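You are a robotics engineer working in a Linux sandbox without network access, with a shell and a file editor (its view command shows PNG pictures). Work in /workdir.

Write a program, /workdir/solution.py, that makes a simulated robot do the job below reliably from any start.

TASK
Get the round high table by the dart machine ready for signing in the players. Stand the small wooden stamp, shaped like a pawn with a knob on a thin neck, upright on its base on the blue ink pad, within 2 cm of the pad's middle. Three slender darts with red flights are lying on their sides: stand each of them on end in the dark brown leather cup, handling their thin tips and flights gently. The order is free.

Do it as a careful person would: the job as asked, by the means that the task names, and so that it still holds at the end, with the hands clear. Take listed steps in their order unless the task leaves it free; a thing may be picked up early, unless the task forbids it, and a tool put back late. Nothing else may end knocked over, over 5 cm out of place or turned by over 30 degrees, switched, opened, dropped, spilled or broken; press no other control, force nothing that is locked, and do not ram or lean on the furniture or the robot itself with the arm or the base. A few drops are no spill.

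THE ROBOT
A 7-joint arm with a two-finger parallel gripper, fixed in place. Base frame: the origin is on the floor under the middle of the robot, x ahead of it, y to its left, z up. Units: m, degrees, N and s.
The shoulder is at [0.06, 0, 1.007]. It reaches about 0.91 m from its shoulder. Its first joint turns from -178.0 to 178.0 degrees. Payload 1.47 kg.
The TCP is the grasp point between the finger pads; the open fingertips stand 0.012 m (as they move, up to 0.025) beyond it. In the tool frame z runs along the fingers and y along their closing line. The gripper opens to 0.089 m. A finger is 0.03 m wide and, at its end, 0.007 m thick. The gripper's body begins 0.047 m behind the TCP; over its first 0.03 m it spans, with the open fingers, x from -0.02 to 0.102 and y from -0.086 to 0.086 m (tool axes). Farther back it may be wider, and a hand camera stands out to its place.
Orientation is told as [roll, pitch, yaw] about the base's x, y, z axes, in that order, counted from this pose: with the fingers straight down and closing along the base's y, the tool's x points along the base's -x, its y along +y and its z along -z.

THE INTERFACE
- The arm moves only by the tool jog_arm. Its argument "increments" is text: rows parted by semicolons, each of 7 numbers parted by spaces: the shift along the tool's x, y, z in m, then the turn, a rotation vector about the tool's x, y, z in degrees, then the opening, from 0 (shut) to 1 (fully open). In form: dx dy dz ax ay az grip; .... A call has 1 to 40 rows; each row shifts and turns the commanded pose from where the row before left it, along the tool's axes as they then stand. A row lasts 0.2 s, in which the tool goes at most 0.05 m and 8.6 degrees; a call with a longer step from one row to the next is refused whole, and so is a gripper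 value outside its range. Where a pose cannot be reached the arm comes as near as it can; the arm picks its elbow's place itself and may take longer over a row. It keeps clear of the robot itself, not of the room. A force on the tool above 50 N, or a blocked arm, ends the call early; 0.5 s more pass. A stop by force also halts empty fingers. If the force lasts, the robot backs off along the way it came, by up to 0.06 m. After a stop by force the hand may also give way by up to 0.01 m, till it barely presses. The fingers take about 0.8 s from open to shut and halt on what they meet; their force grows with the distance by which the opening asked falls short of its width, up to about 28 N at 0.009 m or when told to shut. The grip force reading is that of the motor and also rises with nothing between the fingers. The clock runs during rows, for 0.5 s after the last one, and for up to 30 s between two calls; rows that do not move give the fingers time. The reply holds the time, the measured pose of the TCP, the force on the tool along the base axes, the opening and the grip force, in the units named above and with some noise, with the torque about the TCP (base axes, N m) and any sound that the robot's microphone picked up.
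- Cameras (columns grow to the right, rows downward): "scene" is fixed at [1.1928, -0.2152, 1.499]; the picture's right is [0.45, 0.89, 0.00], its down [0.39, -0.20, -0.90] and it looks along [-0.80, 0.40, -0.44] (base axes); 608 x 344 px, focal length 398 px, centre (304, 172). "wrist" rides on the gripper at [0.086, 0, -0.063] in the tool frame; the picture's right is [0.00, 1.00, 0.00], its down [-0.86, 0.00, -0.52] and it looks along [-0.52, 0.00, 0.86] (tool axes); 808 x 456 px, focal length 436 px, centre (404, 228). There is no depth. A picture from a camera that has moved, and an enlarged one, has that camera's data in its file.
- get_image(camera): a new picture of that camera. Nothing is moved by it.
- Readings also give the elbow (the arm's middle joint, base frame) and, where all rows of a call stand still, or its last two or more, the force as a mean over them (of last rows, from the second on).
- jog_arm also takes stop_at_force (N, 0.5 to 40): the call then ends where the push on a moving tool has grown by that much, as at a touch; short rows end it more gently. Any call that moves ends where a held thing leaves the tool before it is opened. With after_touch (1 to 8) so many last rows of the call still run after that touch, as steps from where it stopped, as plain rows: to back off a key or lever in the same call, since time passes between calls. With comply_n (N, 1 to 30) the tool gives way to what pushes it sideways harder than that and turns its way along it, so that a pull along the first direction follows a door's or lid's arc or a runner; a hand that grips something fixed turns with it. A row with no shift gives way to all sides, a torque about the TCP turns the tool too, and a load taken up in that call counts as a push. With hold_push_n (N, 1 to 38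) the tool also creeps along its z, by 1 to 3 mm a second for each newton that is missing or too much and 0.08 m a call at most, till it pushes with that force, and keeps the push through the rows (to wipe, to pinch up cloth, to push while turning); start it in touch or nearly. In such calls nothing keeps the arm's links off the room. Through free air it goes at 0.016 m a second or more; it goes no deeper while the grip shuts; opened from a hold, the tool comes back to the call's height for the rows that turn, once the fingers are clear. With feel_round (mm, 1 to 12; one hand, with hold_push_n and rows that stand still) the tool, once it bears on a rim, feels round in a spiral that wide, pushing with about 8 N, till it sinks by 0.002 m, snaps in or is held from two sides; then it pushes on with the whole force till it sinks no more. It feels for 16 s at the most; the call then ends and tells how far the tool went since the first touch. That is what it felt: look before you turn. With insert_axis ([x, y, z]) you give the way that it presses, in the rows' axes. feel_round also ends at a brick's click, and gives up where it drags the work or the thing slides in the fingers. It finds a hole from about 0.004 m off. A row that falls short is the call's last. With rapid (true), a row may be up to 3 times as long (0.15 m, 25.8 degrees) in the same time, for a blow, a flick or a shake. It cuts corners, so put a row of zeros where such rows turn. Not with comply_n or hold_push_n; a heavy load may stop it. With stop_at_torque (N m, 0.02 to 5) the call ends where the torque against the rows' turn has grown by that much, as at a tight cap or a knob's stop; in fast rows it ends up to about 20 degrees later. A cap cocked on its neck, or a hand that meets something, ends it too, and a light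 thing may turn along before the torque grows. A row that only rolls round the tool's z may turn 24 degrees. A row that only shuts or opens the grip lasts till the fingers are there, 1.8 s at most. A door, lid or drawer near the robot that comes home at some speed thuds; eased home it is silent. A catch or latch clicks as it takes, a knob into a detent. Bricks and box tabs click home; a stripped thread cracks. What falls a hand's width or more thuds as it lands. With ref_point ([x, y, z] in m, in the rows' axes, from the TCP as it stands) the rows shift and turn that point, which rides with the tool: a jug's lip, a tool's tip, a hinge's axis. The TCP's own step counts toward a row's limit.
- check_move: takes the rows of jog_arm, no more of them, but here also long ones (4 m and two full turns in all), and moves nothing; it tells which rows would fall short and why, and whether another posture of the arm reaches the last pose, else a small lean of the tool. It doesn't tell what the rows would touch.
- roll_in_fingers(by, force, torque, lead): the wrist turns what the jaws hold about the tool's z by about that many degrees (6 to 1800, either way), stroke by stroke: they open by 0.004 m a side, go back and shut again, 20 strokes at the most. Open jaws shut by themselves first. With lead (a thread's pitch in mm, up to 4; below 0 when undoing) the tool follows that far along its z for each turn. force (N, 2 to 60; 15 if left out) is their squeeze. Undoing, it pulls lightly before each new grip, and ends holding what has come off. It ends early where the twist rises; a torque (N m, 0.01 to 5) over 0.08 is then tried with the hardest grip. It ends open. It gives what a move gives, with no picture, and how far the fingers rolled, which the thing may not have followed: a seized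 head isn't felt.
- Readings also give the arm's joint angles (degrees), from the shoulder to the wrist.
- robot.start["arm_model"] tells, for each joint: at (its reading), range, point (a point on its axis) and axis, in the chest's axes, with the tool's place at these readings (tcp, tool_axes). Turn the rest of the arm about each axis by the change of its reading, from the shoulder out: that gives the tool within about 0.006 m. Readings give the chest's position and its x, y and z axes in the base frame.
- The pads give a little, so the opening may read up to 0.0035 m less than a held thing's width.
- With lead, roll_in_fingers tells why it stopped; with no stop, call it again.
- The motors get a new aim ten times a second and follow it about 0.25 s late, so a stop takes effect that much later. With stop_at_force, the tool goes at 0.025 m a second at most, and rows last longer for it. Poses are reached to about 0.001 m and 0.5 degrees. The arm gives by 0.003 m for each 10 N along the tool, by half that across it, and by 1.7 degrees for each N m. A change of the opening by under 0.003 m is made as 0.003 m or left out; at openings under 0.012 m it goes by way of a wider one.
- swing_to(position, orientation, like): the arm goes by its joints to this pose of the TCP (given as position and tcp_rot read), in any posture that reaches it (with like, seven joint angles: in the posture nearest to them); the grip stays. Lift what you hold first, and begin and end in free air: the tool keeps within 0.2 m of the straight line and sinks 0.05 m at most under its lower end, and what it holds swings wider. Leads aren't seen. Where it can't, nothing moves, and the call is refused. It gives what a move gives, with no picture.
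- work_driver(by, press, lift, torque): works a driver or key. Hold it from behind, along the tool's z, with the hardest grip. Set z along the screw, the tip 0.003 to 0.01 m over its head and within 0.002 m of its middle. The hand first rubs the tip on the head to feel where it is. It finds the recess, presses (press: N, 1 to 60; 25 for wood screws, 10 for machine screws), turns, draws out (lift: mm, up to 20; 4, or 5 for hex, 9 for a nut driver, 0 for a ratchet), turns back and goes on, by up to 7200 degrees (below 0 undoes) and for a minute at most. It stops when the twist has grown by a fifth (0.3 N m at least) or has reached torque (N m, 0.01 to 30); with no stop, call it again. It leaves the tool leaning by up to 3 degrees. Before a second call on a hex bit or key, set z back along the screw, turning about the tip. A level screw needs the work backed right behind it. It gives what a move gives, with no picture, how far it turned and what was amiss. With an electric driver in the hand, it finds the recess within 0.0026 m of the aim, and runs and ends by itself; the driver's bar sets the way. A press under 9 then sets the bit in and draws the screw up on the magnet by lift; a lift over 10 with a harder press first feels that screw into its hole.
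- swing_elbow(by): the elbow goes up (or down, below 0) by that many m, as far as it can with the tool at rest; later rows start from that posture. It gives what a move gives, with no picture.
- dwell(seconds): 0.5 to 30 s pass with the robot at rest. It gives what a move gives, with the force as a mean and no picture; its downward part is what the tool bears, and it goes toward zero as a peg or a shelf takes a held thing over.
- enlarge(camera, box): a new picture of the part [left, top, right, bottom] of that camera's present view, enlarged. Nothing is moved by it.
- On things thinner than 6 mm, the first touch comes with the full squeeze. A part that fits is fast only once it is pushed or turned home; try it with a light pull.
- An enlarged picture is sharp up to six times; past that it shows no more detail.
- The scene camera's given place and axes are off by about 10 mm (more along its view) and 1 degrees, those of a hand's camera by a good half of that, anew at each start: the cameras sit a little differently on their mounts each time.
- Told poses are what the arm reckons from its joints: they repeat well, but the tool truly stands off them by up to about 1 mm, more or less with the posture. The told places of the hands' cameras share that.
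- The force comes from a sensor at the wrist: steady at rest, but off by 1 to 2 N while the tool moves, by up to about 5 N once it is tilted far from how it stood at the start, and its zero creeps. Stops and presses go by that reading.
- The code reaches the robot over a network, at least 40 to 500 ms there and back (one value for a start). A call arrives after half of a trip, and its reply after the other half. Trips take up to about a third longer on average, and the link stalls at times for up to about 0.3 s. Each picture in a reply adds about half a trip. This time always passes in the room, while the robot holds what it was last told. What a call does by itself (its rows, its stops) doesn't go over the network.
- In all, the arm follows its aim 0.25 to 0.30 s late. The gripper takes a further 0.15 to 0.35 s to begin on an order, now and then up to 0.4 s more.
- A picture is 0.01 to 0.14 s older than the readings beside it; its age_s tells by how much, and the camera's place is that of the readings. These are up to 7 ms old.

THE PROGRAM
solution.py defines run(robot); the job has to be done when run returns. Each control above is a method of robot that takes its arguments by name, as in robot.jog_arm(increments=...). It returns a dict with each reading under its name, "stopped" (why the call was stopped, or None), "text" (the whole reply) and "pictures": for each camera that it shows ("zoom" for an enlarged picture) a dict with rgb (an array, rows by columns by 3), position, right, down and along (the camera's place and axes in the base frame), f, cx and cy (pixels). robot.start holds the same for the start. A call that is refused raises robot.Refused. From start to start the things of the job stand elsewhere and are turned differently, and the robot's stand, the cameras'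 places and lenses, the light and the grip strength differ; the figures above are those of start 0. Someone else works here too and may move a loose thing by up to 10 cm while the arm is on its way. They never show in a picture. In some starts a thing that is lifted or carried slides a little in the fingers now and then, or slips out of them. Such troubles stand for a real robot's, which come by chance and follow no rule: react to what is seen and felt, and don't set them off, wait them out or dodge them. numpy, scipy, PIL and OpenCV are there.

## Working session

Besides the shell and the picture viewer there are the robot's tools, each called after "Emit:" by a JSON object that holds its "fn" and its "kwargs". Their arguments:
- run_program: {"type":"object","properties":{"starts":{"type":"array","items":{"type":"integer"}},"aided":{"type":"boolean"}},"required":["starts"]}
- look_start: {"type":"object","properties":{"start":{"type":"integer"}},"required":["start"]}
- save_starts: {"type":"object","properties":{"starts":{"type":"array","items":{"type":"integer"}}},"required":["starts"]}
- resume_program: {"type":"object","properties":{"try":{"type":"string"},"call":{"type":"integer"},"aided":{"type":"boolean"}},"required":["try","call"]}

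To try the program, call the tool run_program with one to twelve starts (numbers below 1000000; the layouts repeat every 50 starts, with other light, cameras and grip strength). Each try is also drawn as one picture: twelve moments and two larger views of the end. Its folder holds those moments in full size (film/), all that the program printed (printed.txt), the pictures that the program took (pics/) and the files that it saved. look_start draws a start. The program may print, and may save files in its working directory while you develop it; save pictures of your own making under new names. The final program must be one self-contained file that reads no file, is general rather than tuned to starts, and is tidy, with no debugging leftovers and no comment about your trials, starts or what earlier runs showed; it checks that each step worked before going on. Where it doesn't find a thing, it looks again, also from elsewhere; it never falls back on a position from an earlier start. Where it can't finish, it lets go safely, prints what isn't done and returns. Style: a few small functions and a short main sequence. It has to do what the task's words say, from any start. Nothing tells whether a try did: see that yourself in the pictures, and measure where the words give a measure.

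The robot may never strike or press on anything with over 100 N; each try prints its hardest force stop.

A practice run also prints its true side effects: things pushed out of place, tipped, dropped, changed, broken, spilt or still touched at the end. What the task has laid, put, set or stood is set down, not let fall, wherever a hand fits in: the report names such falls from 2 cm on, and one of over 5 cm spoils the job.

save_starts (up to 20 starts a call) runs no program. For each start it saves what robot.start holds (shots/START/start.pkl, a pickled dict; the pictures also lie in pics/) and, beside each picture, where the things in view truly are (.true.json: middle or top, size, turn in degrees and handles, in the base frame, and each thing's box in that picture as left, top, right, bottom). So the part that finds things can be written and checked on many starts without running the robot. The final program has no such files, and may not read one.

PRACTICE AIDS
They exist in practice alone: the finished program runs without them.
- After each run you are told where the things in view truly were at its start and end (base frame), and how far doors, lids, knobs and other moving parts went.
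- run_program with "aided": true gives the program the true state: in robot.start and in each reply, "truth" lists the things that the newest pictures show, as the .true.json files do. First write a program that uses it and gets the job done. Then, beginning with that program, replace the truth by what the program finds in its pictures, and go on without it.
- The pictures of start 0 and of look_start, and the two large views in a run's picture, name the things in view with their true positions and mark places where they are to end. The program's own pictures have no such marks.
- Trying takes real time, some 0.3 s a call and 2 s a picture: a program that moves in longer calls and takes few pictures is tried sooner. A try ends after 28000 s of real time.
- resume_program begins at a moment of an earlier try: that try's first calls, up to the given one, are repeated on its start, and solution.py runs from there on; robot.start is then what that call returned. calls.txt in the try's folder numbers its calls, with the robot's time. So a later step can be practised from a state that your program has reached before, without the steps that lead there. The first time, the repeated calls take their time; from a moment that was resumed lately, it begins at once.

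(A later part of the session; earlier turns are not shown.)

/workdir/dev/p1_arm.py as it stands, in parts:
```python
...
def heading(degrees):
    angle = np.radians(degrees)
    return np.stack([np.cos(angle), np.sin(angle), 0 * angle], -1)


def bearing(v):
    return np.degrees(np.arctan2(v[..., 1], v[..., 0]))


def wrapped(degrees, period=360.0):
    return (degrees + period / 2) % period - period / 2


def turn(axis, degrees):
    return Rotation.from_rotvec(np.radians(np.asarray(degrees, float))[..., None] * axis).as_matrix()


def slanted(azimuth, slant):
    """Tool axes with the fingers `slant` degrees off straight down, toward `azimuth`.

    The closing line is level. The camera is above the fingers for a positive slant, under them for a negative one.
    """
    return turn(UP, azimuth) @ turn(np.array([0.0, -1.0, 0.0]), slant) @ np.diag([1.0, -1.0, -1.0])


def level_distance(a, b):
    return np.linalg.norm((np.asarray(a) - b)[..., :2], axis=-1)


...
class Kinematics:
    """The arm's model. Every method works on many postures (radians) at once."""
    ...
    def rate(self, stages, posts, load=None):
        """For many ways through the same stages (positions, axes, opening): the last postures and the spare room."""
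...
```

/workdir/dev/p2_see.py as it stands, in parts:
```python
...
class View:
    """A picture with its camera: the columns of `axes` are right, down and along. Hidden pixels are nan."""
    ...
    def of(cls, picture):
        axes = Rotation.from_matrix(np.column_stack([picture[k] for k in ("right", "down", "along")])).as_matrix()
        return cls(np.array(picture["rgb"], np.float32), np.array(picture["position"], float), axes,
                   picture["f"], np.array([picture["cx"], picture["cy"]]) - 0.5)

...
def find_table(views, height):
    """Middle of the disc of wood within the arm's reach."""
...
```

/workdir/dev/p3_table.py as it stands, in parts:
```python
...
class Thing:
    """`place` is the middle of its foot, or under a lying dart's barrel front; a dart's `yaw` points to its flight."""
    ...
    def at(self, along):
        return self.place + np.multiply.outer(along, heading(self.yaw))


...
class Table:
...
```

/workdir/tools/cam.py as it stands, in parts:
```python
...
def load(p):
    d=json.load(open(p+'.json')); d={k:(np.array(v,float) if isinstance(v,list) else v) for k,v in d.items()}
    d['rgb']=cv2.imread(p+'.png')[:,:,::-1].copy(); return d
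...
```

```bash
cd /workdir && ls runs/006_start0 runs/006_start0/pics | head -80; cut -c1-190 runs/006_start0/printed.txt
```

```text
runs/006_start0:
calls.txt
film
film.png
log.pkl
pics
printed.txt
solution.py

runs/006_start0/pics:
000_scene.json
000_scene.png
000_wrist.json
000_wrist.png
006_wrist.json
006_wrist.png
008_wrist.json
008_wrist.png
009_scene.json
009_scene.png
012_wrist.json
012_wrist.png
019_wrist.json
019_wrist.png
021_wrist.json
021_wrist.png
027_wrist.json
027_wrist.png
030_wrist.json
030_wrist.png
039_wrist.json
039_wrist.png
048_wrist.json
048_wrist.png
053_wrist.json
053_wrist.png
055_wrist.json
055_wrist.png
065_wrist.json
065_wrist.png
068_wrist.json
068_wrist.png
080_wrist.json
080_wrist.png
085_wrist.json
085_wrist.png
087_wrist.json
087_wrist.png
097_scene.json
097_scene.png
101_wrist.json
101_wrist.png
104_wrist.json
104_wrist.png
114_wrist.json
114_wrist.png
117_wrist.json
117_wrist.png
128_wrist.json
128_wrist.png
132_wrist.json
132_wrist.png
135_wrist.json
135_wrist.png
151_scene.json
151_scene.png
      swi t1.7 [0.3532, -0.004, 1.3004] F[0.0, 0.0, 0.0] o0.0888 q[-26, -26, 14, 84, 7, 113, 120]  dq0 err [ 0.2 -0.1 -0. ] 0.2
      swi t3.5 [0.3896, 0.047, 1.3097] F[-0.2, 0.1, -0.1] o0.0888 q[-11, -25, 12, 85, 5, 103, 83]  dq0 err [-0.2 -0.  -0.1] 0.3
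      swi t5.4 [0.4271, 0.098, 1.3187] F[-0.2, -0.4, -0.1] o0.0888 q[4, -23, 7, 87, 2, 92, 42]  dq0 err [ 0.5  0.1 -0.5] 0.3
      swi t7.4 [0.4637, 0.1495, 1.329] F[-0.1, -0.1, 0.4] o0.0888 q[20, -20, 0, 88, 0, 81, 0]  dq0 err [0.2 0.7 0.4] 0.3
      swi t9.8 [0.6525, 0.2183, 1.316] F[0.0, -0.1, 0.1] o0.0888 q[20, 10, 0, 65, 0, 64, 0]  dq0 err [ 0.2 -0.2 -0.3] 0.1
no view 0
      swi t13.0 [0.6528, 0.1658, 1.2518] F[-0.2, -0.1, 0.2] o0.0888 q[12, 16, 2, 59, 4, 79, -44]  dq2 err [ 0.4 -0.5  0.4] 0.2
      swi t14.9 [0.6517, 0.115, 1.1871] F[-0.1, 0.1, -0.1] o0.0888 q[6, 26, 2, 48, 10, 96, -90]  dq1 err [-0.5 -0.2  0.3] 0.4
      swi t17.4 [0.654, 0.0983, 1.1872] F[0.0, -0.1, -0.1] o0.0888 q[7, 27, 1, 47, 5, 96, -45]  dq0 err [-0.  -0.2  0.3] 0.4
      swi t19.3 [0.6567, 0.081, 1.1869] F[0.1, -0.1, -0.1] o0.0888 q[8, 27, 0, 47, 0, 97, 0]  dq1 err [ 0.2 -0.5  0. ] 0.3
      swi t21.3 [0.6587, 0.0648, 1.187] F[-0.6, -0.2, 0.4] o0.0888 q[9, 26, -2, 47, -4, 96, 44]  dq2 err [-0.3  0.4  0.1] 0.2
      swi t23.3 [0.6622, 0.0475, 1.1864] F[-0.1, -0.2, 0.1] o0.0888 q[11, 26, -4, 49, -8, 95, 89]  dq3 err [ 0.7  0.1 -0.4] 0.2
      swi t25.9 [0.5972, 0.0219, 1.225] F[0.1, 0.1, -0.3] o0.0888 q[5, 18, -2, 52, -2, 104, 135]  dq2 err [ 0.6 -0.5 -0.8] 0.1
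STAMP
      jog t27.8 [0.5964, 0.0226, 1.226] F[-0.1, -0.2, 0.0] o0.0888 q[5, 18, -2, 52, -2, 104, 135]  err [-0.2  0.2  0.2] 0.1
      swi t29.7 [0.539, 0.1007, 1.217] F[-0.3, 0.1, 0.2] o0.0888 q[8, 1, 5, 77, -2, 93, 91]  dq6 err [-0.5  0.3 -0.1] 0.3
      swi t31.6 [0.4821, 0.178, 1.2076] F[-0.1, 0.0, -0.1] o0.0888 q[24, -9, 0, 91, -2, 86, 48]  dq1 err [-0.6  0.2 -0.5] 0.1
      swi t33.6 [0.4257, 0.255, 1.1987] F[0.0, -0.2, -0.1] o0.0888 q[36, -15, -1, 99, -2, 81, 6]  dq0 err [-0.2 -0.2 -0.3] 0.1
      jog t36.0 [0.467, 0.2831, 1.0891] F[0.0, -0.2, 0.0] o0.0888 q[36, -9, 0, 111, -2, 63, 6]  err [-0.1 -0.5  0.1] 0.2
      jog t38.3 [0.4847, 0.2942, 1.059] F[-0.1, -0.1, -0.2] o0.0601 q[35, -4, 0, 111, -2, 58, 6]  err [-0.3  0.2  0. ] 0.2
      jog t39.4 [0.4848, 0.2941, 1.0492] F[-0.1, -0.2, 0.1] o0.0601 q[35, -4, 0, 113, -2, 57, 6]  err [-0.2  0.1  0.2] 0.2
      jog t41.6 [0.4848, 0.294, 1.0493] F[0.0, -0.2, 0.3] o0.0279 q[35, -4, 0, 113, -2, 56, 6]  err [-0.2  0.   0.3] 0.2
      jog t42.8 [0.4848, 0.2941, 1.0792] F[0.1, 0.0, -0.5] o0.0279 q[35, -5, 0, 108, -2, 61, 6]  err [-0.2  0.1  0.2] 0.2
      swi t45.0 [0.5317, 0.3251, 1.0826] F[0.0, 0.0, -0.2] o0.0279 q[37, 13, 1, 84, -9, 76, 51]  dq0 err [-0.1 -0.3 -0.1] 0.0
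      swi t47.0 [0.5792, 0.3566, 1.0863] F[-0.1, 0.0, -0.4] o0.0279 q[41, 42, -1, 39, -14, 101, 94]  dq0 err [ 0.2 -0.4 -0.7] 0.2
      jog t48.6 [0.5793, 0.3569, 1.0747] F[0.1, 0.1, -0.4] o0.0279 q[41, 39, -1, 45, -14, 97, 94]  err [ 0.3 -0.1  0.7] 0.3
      jog t51.4 [0.5785, 0.3569, 1.0621] F[-0.2, 0.0, 0.5] o0.0279 q[41, 37, -1, 50, -14, 94, 95] ['stopped in row 9: the force on the tool changed by as much as was asked; the commanded pos
      jog t52.9 [0.5785, 0.3569, 1.062] F[-0.3, 0.0, 0.1] o0.0605 q[41, 37, -1, 50, -14, 94, 95]  err [ 0.   0.  -0.1] 0.0
      jog t54.7 [0.5208, 0.318, 1.161] F[-0.1, 0.0, -0.2] o0.0605 q[42, 25, -1, 53, -15, 104, 94]  err [-0.   0.8 -1.1] 0.0
      swi t56.9 [0.533, 0.3255, 1.1643] F[0.2, 0.0, 0.1] o0.0605 q[33, 9, 5, 78, -8, 78, 47]  dq5 err [-0.1  0.1 -0.5] 0.2
      swi t58.9 [0.5453, 0.3336, 1.1688] F[0.0, -0.1, -0.5] o0.0605 q[29, -1, 5, 97, 0, 53, 0]  dq5 err [ 0.2 -0.1  0.2] 0.1
cpu 0.6
DART
      jog t60.9 [0.5449, 0.3336, 1.169] F[-0.3, 0.0, -0.1] o0.0451 q[29, -1, 5, 97, 0, 53, 0]  err [-0.2 -0.1  0.4] 0.0
      swi t62.8 [0.5422, 0.1665, 1.1669] F[-0.2, -0.2, 0.1] o0.0451 q[7, -13, 4, 108, 24, 61, -38]  dq0 err [-0.3 -0.1  0.1] 0.3
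      swi t64.8 [0.5393, 0.0003, 1.1651] F[-0.1, -0.1, -0.3] o0.0451 q[-17, -17, -2, 118, 50, 67, -84]  dq1 err [-0.  -0.1  0.1] 0.4
      jog t67.1 [0.589, 0.0051, 1.0549] F[0.2, -0.2, -0.3] o0.0451 q[-14, -6, 0, 122, 59, 54, -97]  err [-0.1  0.1 -0.1] 0.2
      jog t69.0 [0.6285, 0.0521, 1.0252] F[-0.1, 0.0, -0.3] o0.0185 q[-10, 2, 4, 119, 62, 46, -97]  err [-0.   0.2  0.2] 0.2
      jog t71.4 [0.6282, 0.0519, 1.0148] F[0.1, -0.1, 0.8] o0.0185 q[-10, 2, 4, 120, 64, 45, -98] ['stopped in row 8: the force on the tool changed by as much as was asked; the commanded pos
      jog t73.5 [0.6282, 0.0519, 1.0147] F[0.2, -0.1, -0.1] o0.0036 q[-10, 2, 4, 120, 64, 45, -98]  err [ 0.   0.  -0.1] 0.1
      jog t74.8 [0.6282, 0.0524, 1.0442] F[0.1, -0.2, -0.2] o0.0036 q[-10, 0, 4, 118, 60, 47, -94]  err [ 0.   0.5 -0.6] 0.1
      jog t76.7 [0.6282, 0.0526, 1.1648] F[0.0, 0.0, -0.1] o0.0036 q[-10, -3, 2, 105, 50, 58, -78]  err [0.  0.7 0. ] 0.1
      swi t78.6 [0.5554, 0.1067, 1.1909] F[-0.1, -0.1, -0.2] o0.0036 q[-2, 3, 9, 79, 11, 90, -89]  dq12 err [-0.1 -0.4 -0.2] 0.2
      swi t80.5 [0.4828, 0.1613, 1.2176] F[-0.1, -0.1, -0.1] o0.0036 q[13, -1, 23, 81, -28, 102, -89]  dq23 err [-0.4  0.5 -0. ] 0.3
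   dart in air [0.492, 0.145, 1.192] 78 [1.131, 1.253]
      jog t82.5 [0.5036, 0.125, 1.1875] F[-0.1, -0.3, 0.0] o0.0036 q[10, -4, 19, 89, -26, 93, -93]  err [ 0.1 -0.5 -0.1] 0.3
   dart in air [0.512, 0.109, 1.161] 78 [1.1, 1.223]
      jog t85.1 [0.499, 0.1331, 1.1221] F[-0.1, -0.1, -0.6] o0.0036 q[11, -7, 21, 104, -32, 84, -84]  err [-0.1 -0.2  0.5] 0.4
      jog t90.8 [0.5048, 0.1237, 1.0777] F[-0.1, -0.1, 0.3] o0.0036 q[10, -7, 18, 110, -27, 77, -86] ['stopped in row 23: the force on the tool changed by as much as was asked; the commanded
   cup: azimuth [300.] reach [0.021] gap [0.001] touched True [ 2.62144476e-04 -9.87530782e-05  8.43993092e-05]
      jog t92.9 [0.5048, 0.1238, 1.0777] F[0.0, -0.1, 0.0] o0.012 q[10, -7, 18, 110, -27, 77, -86]  err [0.  0.1 0. ] 0.1
      jog t94.6 [0.4977, 0.1361, 1.1038] F[-0.1, -0.1, -0.1] o0.012 q[11, -7, 19, 106, -26, 81, -86]  err [-0.   0.3 -0.4] 0.0
      jog t96.5 [0.4923, 0.144, 1.1267] F[-0.3, -0.1, -0.2] o0.0399 q[11, -6, 20, 102, -26, 85, -87]  err [-0.7  0.1 -0.2] 0.0
      jog t98.5 [0.481, 0.1641, 1.1959] F[0.0, -0.2, -0.2] o0.0888 q[13, -3, 22, 86, -27, 98, -88]  err [-0.3 -0.  -0.2] 0.2
      swi t100.4 [0.4732, 0.1375, 1.2068] F[0.0, -0.2, -0.1] o0.0888 q[14, -17, 11, 101, -13, 81, -45]  dq0 err [-0.4 -0.  -0.1] 0.3
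      swi t102.3 [0.4668, 0.1108, 1.219] F[0.3, 0.1, 0.0] o0.0888 q[14, -31, 1, 116, 0, 64, 0]  dq0 err [ 0.4 -0.4  0.4] 0.3
   dart in air [0.515, 0.103, 1.051] 73 [0.99, 1.112]
   flights 529
cpu 0.4
DART
      jog t104.6 [0.4663, 0.1113, 1.2182] F[-0.2, 0.0, 0.0] o0.0447 q[14, -31, 0, 116, 0, 64, 0]  err [-0.1  0.1 -0.4] 0.3
      swi t106.8 [0.5612, 0.0597, 1.1923] F[-0.1, 0.0, -0.1] o0.0447 q[5, -6, -2, 93, 9, 76, -48]  dq0 err [-0.2 -0.6  0.2] 0.1
      swi t108.7 [0.6568, 0.0103, 1.1659] F[-0.1, -0.2, -0.1] o0.0447 q[-5, 28, -2, 48, 16, 99, -92]  dq1 err [ 0.1  0.6 -0.2] 0.3
   dart in air [0.515, 0.103, 1.051] 73 [0.99, 1.112]
      jog t111.1 [0.7066, 0.0125, 1.057] F[-0.1, -0.2, 0.1] o0.0447 q[-4, 33, -1, 59, 16, 84, -95]  err [-0.1  0.3  0.9] 0.2
   dart in air [0.515, 0.103, 1.051] 73 [0.99, 1.112]
      jog t112.8 [0.7135, 0.0326, 1.0266] F[-0.1, -0.1, 0.0] o0.0181 q[-2, 34, -1, 63, 16, 78, -94]  err [-0.6 -0.1  0.5] 0.3
      jog t115.4 [0.7134, 0.0328, 1.0163] F[-0.4, 0.1, 0.6] o0.0181 q[-2, 33, -1, 65, 16, 77, -94] ['stopped in row 8: the force on the tool changed by as much as was asked; the commanded po
      jog t116.8 [0.7135, 0.0328, 1.0162] F[-0.3, 0.1, 0.0] o0.0088 q[-2, 33, -1, 65, 16, 77, -94]  err [ 0.1  0.  -0.1] 0.0
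      jog t118.1 [0.7133, 0.0325, 1.0462] F[-0.3, -0.3, -0.4] o0.0088 q[-2, 34, 0, 59, 15, 82, -93]  err [-0.1 -0.3 -0.1] 0.1
      swi t119.9 [0.7223, 0.0392, 1.0463] F[-0.2, -0.1, -0.5] o0.0088 q[1, 31, -2, 65, 11, 74, -66]  dq1 err [-0.1  0.1  0. ] 0.2
      swi t121.7 [0.7304, 0.0445, 1.0448] F[-0.3, 0.3, -0.1] o0.0 q[1, 29, 1, 70, 6, 67, -42] ['stopped: the held thing left the tool; the commanded pose is now the measured one'] dq1 err [-
TROUBLE the held thing left the fingers
      jog t123.8 [0.7101, 0.0436, 1.1661] F[-0.2, -0.1, -0.1] o0.0 q[1, 34, 1, 42, 5, 91, -40]  err [-0.3  0.4  1.3] 0.2
DART
      jog t126.0 [0.7101, 0.0436, 1.1656] F[-0.2, -0.1, 0.2] o0.0451 q[1, 34, 1, 42, 5, 91, -40]  err [-0.3  0.4  0.8] 0.1
      swi t127.8 [0.6565, -0.0025, 1.1633] F[-0.2, 0.1, 0.2] o0.0451 q[-11, 13, 1, 76, 28, 78, -64]  dq0 err [-0.   0.   0.4] 0.1
      swi t129.6 [0.6028, -0.0487, 1.1611] F[-0.1, 0.0, -0.1] o0.0451 q[-18, -4, -3, 105, 51, 67, -85]  dq2 err [-0.2 -0.8  0.1] 0.3
   dart in air [0.515, 0.103, 1.051] 73 [0.99, 1.112]
      jog t132.0 [0.6525, -0.048, 1.0513] F[-0.2, 0.1, 0.0] o0.0451 q[-17, 8, -1, 107, 58, 56, -96]  err [-0.5  0.1  0.3] 0.1
      jog t134.0 [0.694, -0.0029, 1.0213] F[-0.4, -0.1, -0.1] o0.0185 q[-13, 14, 2, 104, 60, 49, -95]  err [ 0.  -0.3  0.3] 0.2
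      jog t136.1 [0.6942, -0.0033, 1.0148] F[-0.4, 0.2, 0.7] o0.0185 q[-13, 15, 2, 104, 60, 49, -96] ['stopped in row 6: the force on the tool changed by as much as was asked; the commanded 
      jog t137.7 [0.6941, -0.0033, 1.0147] F[-0.1, 0.0, -0.1] o0.0036 q[-13, 15, 2, 104, 60, 49, -96]  err [-0.1  0.  -0.1] 0.0
      jog t139.0 [0.6939, -0.0027, 1.0443] F[-0.3, 0.0, -0.2] o0.0036 q[-13, 13, 1, 102, 58, 51, -92]  err [-0.3  0.6 -0.5] 0.1
      jog t140.9 [0.6938, -0.0024, 1.1648] F[-0.3, -0.4, -0.3] o0.0036 q[-13, 11, 0, 88, 49, 62, -77]  err [-0.4  0.9  0. ] 0.1
      swi t142.7 [0.6223, 0.053, 1.2125] F[0.1, -0.1, -0.4] o0.0036 q[-3, 13, -3, 66, 25, 90, -86]  dq1 err [0.4 0.  0.3] 0.3
      swi t144.3 [0.5496, 0.1073, 1.2306] F[-0.4, -0.1, -0.3] o0.0036 q[10, 7, 4, 66, -2, 100, -95]  dq7 err [-0.3 -0.2  0.2] 0.3
      swi t145.9 [0.478, 0.1617, 1.2183] F[-0.5, 0.0, -0.5] o0.0036 q[35, -4, 2, 85, -28, 98, -94]  dq1 err [ 0.1 -0.3 -0.4] 0.1
   dart in air [0.515, 0.103, 1.051] 73 [0.99, 1.112]
   dart in air [0.488, 0.147, 1.193] 79 [1.131, 1.255]
      jog t147.6 [0.496, 0.1362, 1.1888] F[-0.5, -0.1, -0.2] o0.0036 q[33, -6, -1, 92, -28, 91, -95]  err [-0.5 -0.1  0.1] 0.1
   dart in air [0.515, 0.103, 1.051] 73 [0.99, 1.112]
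   dart in air [0.507, 0.121, 1.163] 79 [1.101, 1.224]
      jog t150.2 [0.4912, 0.1434, 1.1282] F[-0.4, -0.3, -0.4] o0.0036 q[34, -9, 2, 107, -34, 83, -86]  err [-0.  -0.2  0.1] 0.3
      jog t155.7 [0.4973, 0.1345, 1.0845] F[-0.1, -0.4, -0.2] o0.0036 q[32, -9, -1, 112, -29, 76, -89]  err [-0.4 -0.2 -0. ] 0.2
   cup: azimuth [306.] reach [0.01204336] gap [0.00686797] touched False [-3.99915001e-04 -1.52133044e-04 -2.04041755e-05]
      jog t157.2 [0.4972, 0.1347, 1.0845] F[-0.3, -0.2, 0.2] o0.012 q[32, -9, -1, 112, -29, 76, -89]  err [-0.5  0.  -0. ] 0.2
      jog t158.8 [0.4895, 0.1459, 1.1101] F[-0.2, -0.3, -0.1] o0.012 q[33, -9, 0, 107, -28, 81, -89]  err [ 0.1 -0.1 -0.9] 0.3
      jog t160.8 [0.4845, 0.1534, 1.1334] F[-0.4, -0.4, 0.0] o0.0399 q[33, -8, 1, 103, -28, 85, -90]  err [ 0.6 -0.2 -0.3] 0.2
      jog t162.9 [0.4703, 0.1722, 1.2025] F[-0.3, -0.1, -0.3] o0.0888 q[34, -5, 4, 89, -28, 97, -92]  err [ 0.1 -0.3 -0.4] 0.3
      swi t164.8 [0.4683, 0.1409, 1.2102] F[-0.2, -0.3, -0.2] o0.0888 q[24, -18, 2, 101, -14, 81, -46]  dq0 err [ 0.1 -0.5 -0.2] 0.2
      swi t166.8 [0.4671, 0.111, 1.2188] F[0.0, -0.1, 0.0] o0.0888 q[15, -31, 0, 116, 1, 64, 0]  dq0 err [ 0.7 -0.2  0.2] 0.1
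   dart in air [0.515, 0.103, 1.051] 73 [0.991, 1.111]
   dart in air [0.517, 0.114, 1.05] 72 [0.989, 1.111]
   flights 934
cpu 0.4
DART
      jog t169.1 [0.4671, 0.1112, 1.2189] F[-0.1, -0.1, 0.1] o0.0451 q[15, -31, 0, 116, 0, 64, -1]  err [0.7 0.  0.3] 0.2
      swi t171.2 [0.5631, 0.1251, 1.193] F[-0.2, -0.2, 0.0] o0.0451 q[12, -6, -1, 93, 8, 73, -48]  dq1 err [ 0.   0.4 -0.1] 0.3
      swi t173.1 [0.659, 0.1386, 1.1669] F[-0.1, 0.0, 0.0] o0.0451 q[6, 28, 1, 50, 15, 94, -94]  dq1 err [-0.1  0.4 -0.3] 0.2
   dart in air [0.515, 0.103, 1.051] 73 [0.991, 1.111]
   dart in air [0.517, 0.114, 1.05] 72 [0.989, 1.111]
      jog t175.6 [0.7075, 0.1514, 1.0578] F[-0.1, 0.0, 0.3] o0.0451 q[7, 33, 2, 60, 15, 78, -97]  err [0.  0.4 0.6] 0.1
   dart in air [0.517, 0.114, 1.05] 72 [0.989, 1.111]
      jog t177.4 [0.7161, 0.1742, 1.0275] F[-0.4, -0.2, 0.3] o0.0181 q[8, 36, 2, 61, 14, 74, -96]  err [-0.2  0.1  0.3] 0.2
      jog t179.9 [0.7161, 0.1739, 1.0174] F[-0.5, -0.1, 0.6] o0.0181 q[8, 35, 2, 63, 14, 73, -96] ['stopped in row 9: the force on the tool changed by as much as was asked; the commanded pos
      jog t181.0 [0.7161, 0.1739, 1.0173] F[-0.2, 0.2, 1.7] o0.0181 q[8, 35, 2, 63, 14, 72, -96]  err [0.  0.  0.9] 0.1
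      jog t182.4 [0.716, 0.1736, 1.016] F[-0.6, -0.2, 0.7] o0.0088 q[8, 35, 2, 63, 14, 72, -96]  err [-0.1 -0.3 -0.4] 0.1
      jog t183.9 [0.7163, 0.1736, 1.0455] F[-0.3, 0.0, -0.3] o0.0088 q[8, 36, 3, 57, 14, 78, -95]  err [ 0.2 -0.3 -0.9] 0.1
      swi t185.5 [0.7128, 0.1409, 1.0473] F[-0.3, 0.1, -0.5] o0.0088 q[6, 43, 0, 45, 18, 90, -115]  dq0 err [-0.3  0.2  0.1] 0.1
      jog t186.7 [0.7128, 0.1408, 1.0286] F[-0.1, 0.1, -0.4] o0.0088 q[6, 41, 0, 51, 18, 85, -116]  err [-0.3  0.1 -0.6] 0.1
      jog t189.3 [0.713, 0.1406, 1.0161] F[-0.4, 0.1, 0.5] o0.0088 q[6, 40, 0, 54, 18, 83, -117] ['stopped in row 9: the force on the tool changed by as much as was asked; the commanded pose
      jog t190.4 [0.7133, 0.1404, 1.0171] F[-0.1, -0.1, -0.2] o0.0088 q[6, 40, 0, 54, 18, 83, -117]  err [ 0.3 -0.2  0. ] 0.1
      jog t192.2 [0.7133, 0.1404, 1.0173] F[-0.1, -0.2, 0.1] o0.0176 q[6, 40, 0, 54, 18, 83, -117]  err [ 0.3 -0.2  0.2] 0.1
      jog t194.5 [0.6447, 0.1262, 1.1568] F[0.1, -0.3, -0.4] o0.0176 q[4, 29, 2, 48, 17, 100, -113]  err [ 0.1  0.3 -0.3] 0.1
cpu 0.4
DART
      jog t196.3 [0.6447, 0.1263, 1.1572] F[0.0, 0.0, -0.1] o0.0447 q[4, 30, 2, 48, 17, 100, -113]  err [0.1 0.4 0.1] 0.1
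TROUBLE no clear way for the arm
      jog t198.7 [0.5474, 0.1045, 1.2767] F[-0.1, 0.0, -0.1] o0.0447 q[0, 22, 3, 36, 19, 118, -108]  err [ 0.6 -0.3 -0.4] 0.0
   dart in air [0.515, 0.103, 1.051] 73 [0.991, 1.111]
   dart in air [0.517, 0.114, 1.05] 72 [0.989, 1.111]
DART
      jog t200.2 [0.5471, 0.1045, 1.2768] F[-0.2, 0.0, 0.1] o0.0447 q[0, 22, 3, 36, 19, 118, -108]  err [ 0.3 -0.3 -0.3] 0.1
TROUBLE a swing was refused: it found no way there; nothing moved
      jog t201.8 [0.5469, 0.105, 1.2828] F[-0.5, -0.1, -0.2] o0.0447 q[0, 28, 5, 25, 19, 123, -106] ['out of reach, approached as far as the arm can: row 1 (row 1: the arm is stretched; shor
Traceback (most recent call last):
  File "solution.py", line 267, in travel
    reading = self.robot.swing_to(position=position.tolist(), orientation=angles.tolist(),
  File "solution.py", line 693, in f
    l=getattr(s._r,n)(**kw)
Refused: it found no way there; nothing moved

During handling of the above exception, another exception occurred:

Traceback (most recent call last):
  File "solution.py", line 716, in run
    elif table.darts: print('DART'); do_dart(arm,eye,table)
                                     ~~~~~~~^^^^^^^^^^^^^^^
  File "solution.py", line 639, in do_dart
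    take_dart(arm, eye, table, dart, grip)
    ~~~~~~~~~^^^^^^^^^^^^^^^^^^^^^^^^^^^^^
  File "solution.py", line 522, in take_dart
    dart = close_in(arm, eye, table, find, lambda d: dart_pose(d.place, d.yaw, *grip), LOOKING, NARROW)
  File "solution.py", line 436, in close_in
    arm.travel(arm.model.solve(goal, rot[None])[0][0], table.posts())
    ~~~~~~~~~~^^^^^^^^^^^^^^^^^^^^^^^^^^^^^^^^^^^^^^^^^^^^^^^^^^^^^^^
  File "solution.py", line 270, in travel
    raise Trouble(f"a swing was refused: {refusal}")
<run_path>.Trouble: a swing was refused: it found no way there; nothing moved

During handling of the above exception, another exception occurred:

Traceback (most recent call last):
  File "solution.py", line 722, in run
    rise(arm,0.12); eye.scene(table)
    ~~~~^^^^^^^^^^
  File "solution.py", line 391, in rise
    arm.move(goals[reached.argmax()], opening=opening)
    ~~~~~~~~^^^^^^^^^^^^^^^^^^^^^^^^^^^^^^^^^^^^^^^^^^
  File "solution.py", line 229, in move
    raise Trouble("a move fell short")
<run_path>.Trouble: a move fell short
```

View /workdir/runs/006_start0/film.png

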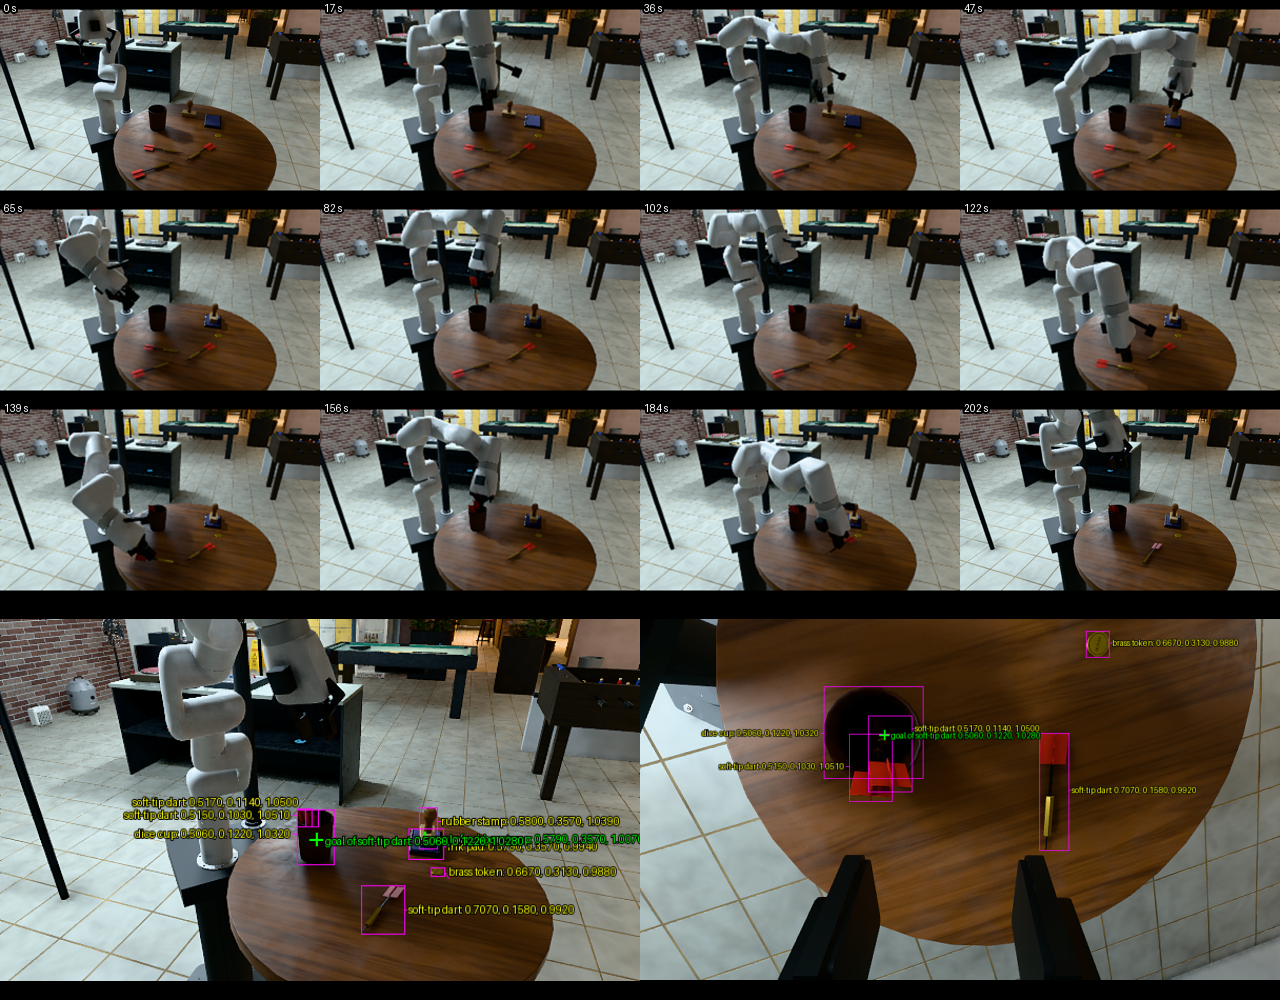

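```bash
cd /workdir && grep -v "^      " runs/006_start1/printed.txt | cut -c1-150 | grep -v "in air" | head -40; cat runs/006_start0/calls.txt | head -12 | cut -c1-200; python3 - <<'E'
import json,glob,pickle,numpy as np
d=json.load(open('shots/1/pics/000_scene.true.json')); print(type(d)); print(json.dumps(d)[:1500])
s=pickle.load(open('shots/1/start.pkl','rb')); print(s.keys()); print(s['arm_model'])
E
```

```text
no view 0
STAMP
TROUBLE the held thing left the fingers
STAMP
cpu 0.4
DART
   cup: azimuth [198.] reach [0.021] gap [0.001] touched True [-0.00063211 -0.00100611 -0.00063683]
   flights 564
cpu 0.4
DART
   cup: azimuth [276.] reach [0.021] gap [0.001] touched True [ 0.00017597 -0.000185   -0.00059636]
   flights 1098
cpu 0.4
DART
TROUBLE the fingers missed the dart
DART
TROUBLE the fingers missed the dart
DART
TROUBLE the fingers missed the dart
DART
TROUBLE the fingers missed the dart
DART
TROUBLE the fingers missed the dart
DART
TROUBLE no dart can be reached
DART
TROUBLE no dart can be reached
DART
TROUBLE no dart can be reached
Traceback (most recent call last):
  File "solution.py", line 716, in run
    elif table.darts: print('DART'); do_dart(arm,eye,table)
  File "solution.py", line 644, in do_dart
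    raise Trouble("no dart can be reached")
<run_path>.Trouble: no dart can be reached

During handling of the above exception, another exception occurred:

Traceback (most recent call last):
1 1.7 s swing_to
2 3.5 s swing_to
3 5.4 s swing_to
4 7.4 s swing_to
5 7.7 s get_image
6 9.8 s swing_to
7 10.2 s get_image
8 10.8 s get_image
9 13.0 s swing_to
10 14.9 s swing_to
11 15.2 s get_image
12 17.4 s swing_to
<class 'dict'>
{"time_s": 0.0, "things": [{"name": "rubber stamp", "centre": [0.344, -0.489, 1.026], "size": [0.062, 0.032, 0.078], "yaw": 135.0, "tilt": 0, "foot_top_z": [0.987, 1.065], "box": [383, 198, 411, 241]}, {"name": "ink pad", "centre": [0.342, -0.614, 0.994], "size": [0.1, 0.07, 0.013], "yaw": -51.0, "tilt": 0, "foot_top_z": [0.987, 1.0], "box": [351, 241, 405, 278]}, {"name": "soft-tip dart", "centre": [0.291, -0.76, 0.992], "size": [0.123, 0.03, 0.01], "yaw": 139.0, "tilt": 0, "foot_top_z": [0.987, 0.997], "box": [298, 270, 341, 325]}, {"name": "dice cup", "centre": [0.279, -0.419, 1.032], "size": [0.076, 0.074, 0.09], "yaw": -57.0, "tilt": 0, "foot_top_z": [0.987, 1.077], "box": [364, 172, 398, 220]}, {"name": "soft-tip dart", "centre": [0.198, -0.848, 0.992], "size": [0.123, 0.03, 0.01], "yaw": 53.0, "tilt": 0, "foot_top_z": [0.987, 0.997], "box": [189, 291, 281, 321]}, {"name": "soft-tip dart", "centre": [0.084, -0.8, 0.992], "size": [0.123, 0.03, 0.01], "yaw": 148.0, "tilt": 0, "foot_top_z": [0.987, 0.997], "box": [187, 252, 221, 296]}]}
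dict_keys(['stopped', 'text', 'time', 'position', 'tcp_rot', 'force', 'wrist_torque', 'opening', 'grip_force', 'joint angles', 'elbow', 'chest position', 'chest axes', 'pictures', 'arm_model'])
{'at': [-72.33, -13.08, -1.94, 68.69, -0.55, 124.35, 105.5], 'range': [[-175.0, 175.0], [-116.0, 118.0], [-175.0, 175.0], [-3.0, 181.0], [-175.0, 175.0], [-95.0, 178.0], [-175.0, 175.0]], 'point': [[0.06, 0.0, 0.0], [0.06, 0.0, 0.0], [0.0399, 0.0632, 0.2854], [0.0537, 0.014, 0.2973], [0.1168, -0.2165, 0.5546], [0.1168, -0.2165, 0.5546], [0.1371, -0.2898, 0.4577]], 'axis': [[0.0, 0.0, 1.0], [0.9528, 0.3035, 0.0], [-0.0687, 0.2156, 0.9741], [0.9623, 0.272, 0.0076], [0.2204, -0.7953, 0.5647], [0.9638, 0.2668, -0.0003], [-0.0002, -0.0006, -1.0]], 'slides': [False, False, False, False, False, False, False], 'tcp': [0.137, -0.2899, 0.3079], 'tool_axes': [[-1.0, 0.0005, 0.0002], [0.0005, 1.0, -0.0006], [-0.0002, -0.0006, -1.0]]}
```

```bash
cd /workdir && grep -n -B14 -A6 "TROUBLE the held" runs/006_start1/printed.txt | cut -c1-200;  grep -n -m1 -B8 -A2 "TROUBLE the fingers missed" runs/006_start1/printed.txt | cut -c1-200
```

```text
10-      swi t15.1 [0.1583, -0.7059, 1.1627] F[-1.3, -0.7, -1.5] o0.0889 q[-80, 29, -1, 57, -5, 64, 48]  dq1 err [ 0.1  0.5 -0.2] 0.3
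11-      swi t16.9 [0.1413, -0.7095, 1.1624] F[-1.6, -0.3, -1.3] o0.0889 q[-81, 29, 1, 57, -12, 64, 95]  dq1 err [-0.  -0.4 -0.3] 0.2
12-      swi t18.6 [0.1156, -0.6525, 1.1915] F[-1.0, -0.1, -1.1] o0.0889 q[-82, 26, -5, 53, 1, 80, 136]  dq4 err [-0.3  0.2  0.5] 0.3
13-STAMP
14-      jog t19.8 [0.116, -0.6527, 1.1912] F[-1.0, -0.1, -1.0] o0.0889 q[-82, 26, -5, 53, 0, 80, 136]  err [ 0.1 -0.   0.2] 0.3
15-      swi t21.6 [0.1803, -0.5772, 1.1932] F[-1.1, -0.2, -0.7] o0.0889 q[-74, 10, -5, 73, 1, 77, 89]  dq1 err [-0.1  0.6 -0.6] 0.2
16-      swi t23.3 [0.2451, -0.5027, 1.1966] F[-0.8, -0.2, -1.0] o0.0889 q[-70, 1, 0, 84, 1, 78, 44]  dq1 err [0.6 0.1 0.2] 0.3
17-      swi t24.9 [0.3086, -0.4281, 1.199] F[-0.9, 0.3, -0.9] o0.0889 q[-63, -5, 3, 89, 0, 81, 0]  dq2 err [ 0.1 -0.3  0. ] 0.2
18-      jog t26.7 [0.3342, -0.4712, 1.0894] F[-0.8, -0.2, -0.3] o0.0889 q[-61, 1, 2, 100, 0, 64, 0]  err [ 0.6 -0.1  0.4] 0.2
19-      jog t28.0 [0.344, -0.4888, 1.0585] F[-0.8, 0.0, -0.8] o0.0601 q[-61, 5, 1, 101, 0, 60, 1]  err [ 0.   0.2 -0.5] 0.2
20-      jog t28.8 [0.3442, -0.4891, 1.049] F[-0.9, -0.1, -0.4] o0.0601 q[-61, 5, 1, 102, 0, 58, 1]  err [ 0.2 -0.1  0. ] 0.2
21-      jog t30.2 [0.3442, -0.4891, 1.0494] F[-0.8, 0.0, -0.3] o0.0281 q[-61, 5, 1, 102, 0, 58, 1]  err [ 0.2 -0.1  0.4] 0.2
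22-      jog t31.2 [0.3442, -0.4886, 1.0788] F[-0.3, 0.1, -1.2] o0.0281 q[-61, 5, 1, 97, 0, 63, 1]  err [ 0.2  0.4 -0.2] 0.2
23-      swi t33.2 [0.3415, -0.6141, 1.0875] F[-0.5, 0.1, -0.7] o0.0 q[-64, 31, -2, 60, 1, 75, 0] ['stopped: the held thing left the tool; the commanded pose is now the measured one'] dq2 err [-0.5 -0
24:TROUBLE the held thing left the fingers
25-      jog t35.1 [0.3125, -0.5504, 1.2069] F[-0.5, -0.4, -0.7] o0.0 q[-63, 22, -3, 52, 1, 91, 0]  err [ 0.2  0.1 -0.6] 0.0
26-STAMP
27-      jog t37.2 [0.3125, -0.5504, 1.2072] F[-0.5, -0.2, -0.6] o0.0889 q[-63, 23, -3, 52, 1, 91, 0]  err [ 0.2  0.1 -0.3] 0.1
28-      swi t38.2 [0.3036, -0.5289, 1.2116] F[-0.4, 0.3, -0.7] o0.0889 q[-64, 16, -2, 60, 2, 89, -6]  dq2 err [ 0.  -0.2 -0.4] 0.1
29-      jog t40.0 [0.3248, -0.5739, 1.1034] F[-0.6, 0.1, -0.2] o0.0889 q[-63, 20, -3, 73, 3, 72, -7]  err [0.2 0.2 1.4] 0.1
30-      jog t41.7 [0.3345, -0.5917, 1.0718] F[-0.4, 0.2, -0.7] o0.0601 q[-63, 24, -3, 73, 3, 69, -7]  err [-0.5  0.3 -0.2] 0.1
108-      jog t143.4 [0.1992, -0.7914, 1.0583] F[-2.7, -1.1, -2.9] o0.0447 q[-73, 40, -5, 68, -50, 33, 98]  err [ 0.1 -0.2 -0.6] 0.2
109-   dart in air [0.281, -0.44, 1.051] 73 [0.991, 1.112]
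110-   dart in air [0.257, -0.427, 1.052] 76 [0.991, 1.112]
111-      jog t144.9 [0.1778, -0.8537, 1.0286] F[-3.0, -0.9, -3.4] o0.0177 q[-77, 60, -2, 38, -42, 38, 85]  err [ 0.1  0.4 -0.3] 0.2
112-      jog t147.2 [0.1777, -0.8538, 1.0178] F[-2.6, -0.8, -1.8] o0.0177 q[-77, 60, -3, 40, -42, 36, 87] ['stopped in row 8: the force on the tool changed by as much as was asked; the commanded pose
113-      jog t148.0 [0.1777, -0.8537, 1.0177] F[-3.0, -0.5, 0.2] o0.0177 q[-77, 60, -3, 41, -42, 36, 87]  err [0.  0.1 2.4] 0.2
114-      jog t149.2 [0.1774, -0.8534, 1.0189] F[-3.7, 0.3, 2.0] o0.0 q[-77, 60, -3, 42, -43, 35, 88]  err [-0.3  0.4  3.6] 0.5
115-      jog t151.2 [0.1773, -0.8533, 1.0188] F[-2.9, -1.2, -2.6] o0.0179 q[-77, 59, -3, 42, -43, 35, 88]  err [-0.4  0.5  3.5] 0.5
116:TROUBLE the fingers missed the dart
117-      jog t153.1 [0.1719, -0.8136, 1.1346] F[-3.2, -1.0, -2.6] o0.0179 q[-77, 44, -2, 50, -39, 41, 81]  err [-0.3  0.6 -0.7] 0.2
118-   dart in air [0.281, -0.44, 1.051] 73 [0.991, 1.112]
```

View /workdir/runs/006_start1/film.png

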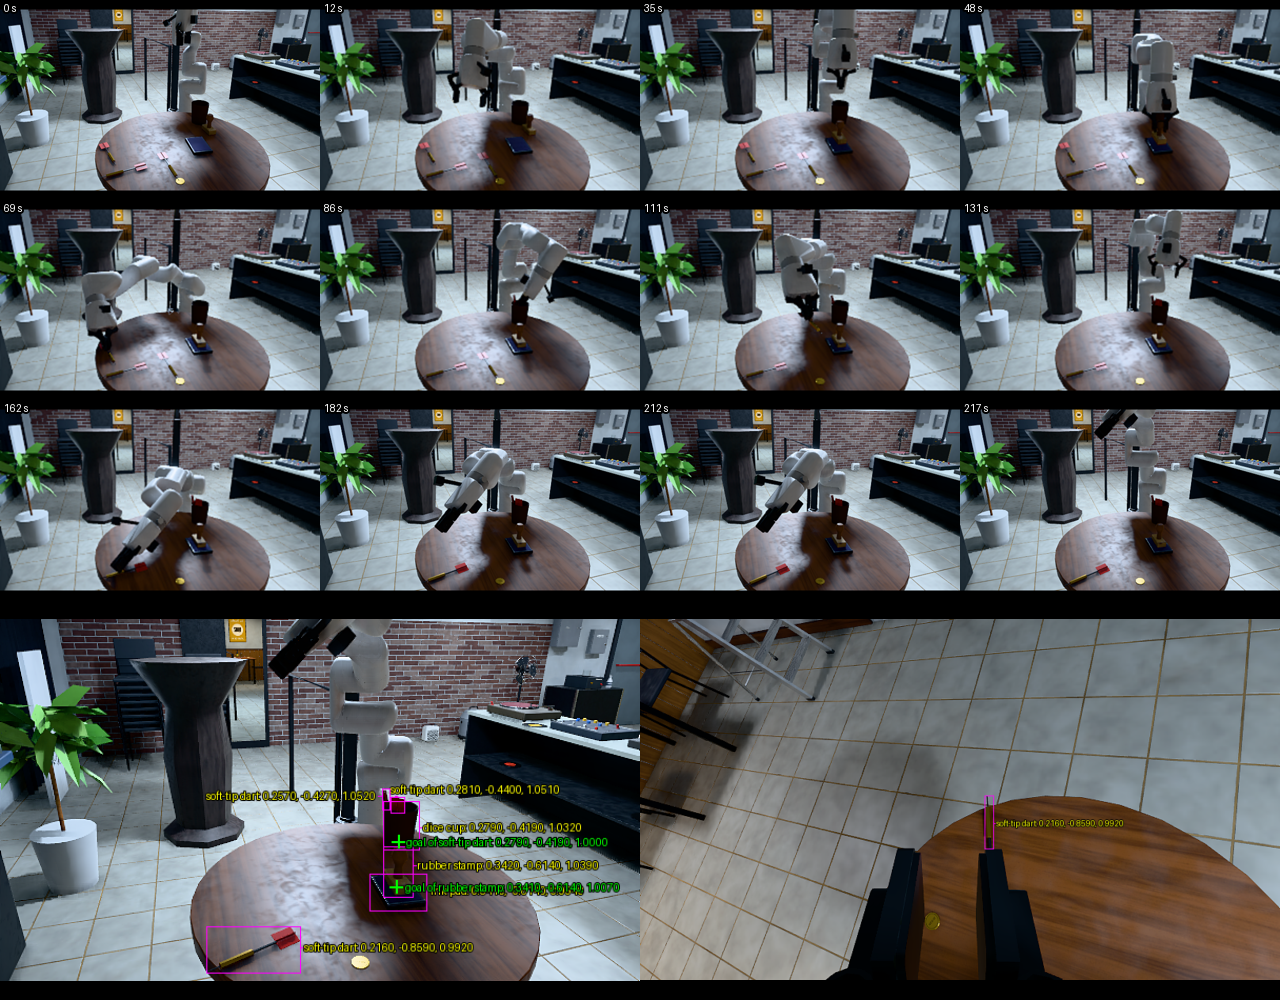

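```bash
cd /workdir && cat > tools/lay.py <<'E'
import json,pickle,numpy as np,sys,os
def build(parts,extra=''):
    src=''.join(open('/workdir/dev/%s.py'%p).read() for p in parts)+extra
    import types; m=types.ModuleType('sol'); sys.modules['sol']=m
    open('/tmp/sol_%d.py'%os.getpid(),'w').write(src)
    exec(compile(src,'/tmp/sol_%d.py'%os.getpid(),'exec'),m.__dict__); return m
def start(n): return pickle.load(open('/workdir/shots/%d/start.pkl'%n,'rb'))
def things(n):
    a=json.load(open('/workdir/shots/%d/pics/000_scene.true.json'%n))['things']
    for t in json.load(open('/workdir/shots/%d/pics/000_wrist.true.json'%n))['things']:
        if not any(np.allclose(t['centre'],o['centre'],atol=2e-3) for o in a): a.append(t)
    return a
def table(S,n,st=None):
    st=st or start(n)
    T=S.Table(S.find_table([S.View.of(p) for p in st['pictures'].values()],0.987))
    for t in things(n):
        c=np.array(t['centre']); c[2]=t['foot_top_z'][0]; k=t['name'].split()[-1]
        if k=='dart': T.darts.append(S.Thing(c-0.0615*S.heading(t['yaw']),t['yaw']))
        else: setattr(T,k,S.Thing(c,t['yaw']))
    return T
E
cat > /tmp/t1.py <<'E'
import sys; sys.path.insert(0,'/workdir/tools')
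from lay import *
from itertools import product
S=build(['p1_arm','p2_see','p3_table','p5_job'])
st=start(1); K=S.Kinematics(st)
posts=[(0.06+0.62,0,0.315,0.987),(5,5,0.01,0)]
print('min skew needed, rows r, cols angle of dart to radial; roll 0 / roll<=10')
for r in (0.74,0.78,0.82,0.84,0.86,0.88,0.90):
    row=[]
    for ang in (0,15,30,45,60,75,90):
        out=[]
        for rolls in ([0],[-10,0,10]):
            sk,sl,ro=np.array(list(product(np.arange(0,61,5),[15,30,42,52,60],rolls)),float).T
            rot=S.turn(S.heading(ang-sk),ro)@S.slanted(ang-sk,sl)
            pos=np.array([0.06+r,0,0.987])-rot@S.LOW_CORNER
            q,sp=K.rate([(pos,rot,0.04),(pos+0.02*S.UP,rot,0.04)],posts)
            ok=sp>0.004
            out.append('%2d'%sk[ok].min() if ok.any() else '--')
        row.append('/'.join(out))
    print(r,row)
rs=[]
for n in range(40):
    T=table(S,n)
    for d in T.darts:
        m=d.at(0.03); r=S.level_distance(m,[0.06,0,0]); a=abs(S.wrapped(d.yaw-S.bearing(m-[0.06,0,0]),180))
        if r>0.74: rs.append((round(float(r),3),int(a),n))
print(sorted(rs))
E
python3 /tmp/t1.py
```

```text
min skew needed, rows r, cols angle of dart to radial; roll 0 / roll<=10
0.74 [' 0/ 0', ' 0/ 0', ' 0/ 0', ' 0/ 0', ' 0/ 0', ' 5/ 0', '20/15']
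0.78 [' 0/ 0', ' 0/ 0', ' 0/ 0', ' 0/ 0', ' 0/ 0', '15/10', '30/25']
0.82 [' 0/ 0', ' 0/ 0', ' 0/ 0', ' 0/ 0', '10/ 5', '25/20', '40/35']
0.84 [' 0/ 0', ' 0/ 0', ' 0/ 0', ' 0/ 0', '15/10', '30/25', '45/40']
0.86 [' 0/ 0', ' 0/ 0', ' 0/ 0', '10/ 0', '25/15', '40/30', '55/45']
0.88 [' 0/ 0', ' 0/ 0', ' 5/ 0', '20/10', '35/25', '50/40', '--/55']
0.9 [' 0/ 0', ' 5/ 0', '20/10', '35/25', '50/40', '--/55', '--/--']
[(0.743, 54, 36), (0.743, 63, 11), (0.744, 31, 39), (0.749, 36, 34), (0.751, 6, 38), (0.752, 13, 4), (0.753, 14, 26), (0.754, 32, 28), (0.754, 56, 10), (0.756, 2, 34), (0.76, 9, 37), (0.765, 42, 28), (0.769, 24, 8), (0.777, 14, 21), (0.791, 42, 16), (0.791, 72, 10), (0.803, 39, 13), (0.817, 33, 8), (0.818, 54, 1), (0.821, 30, 1), (0.83, 34, 13), (0.881, 44, 1)]
```

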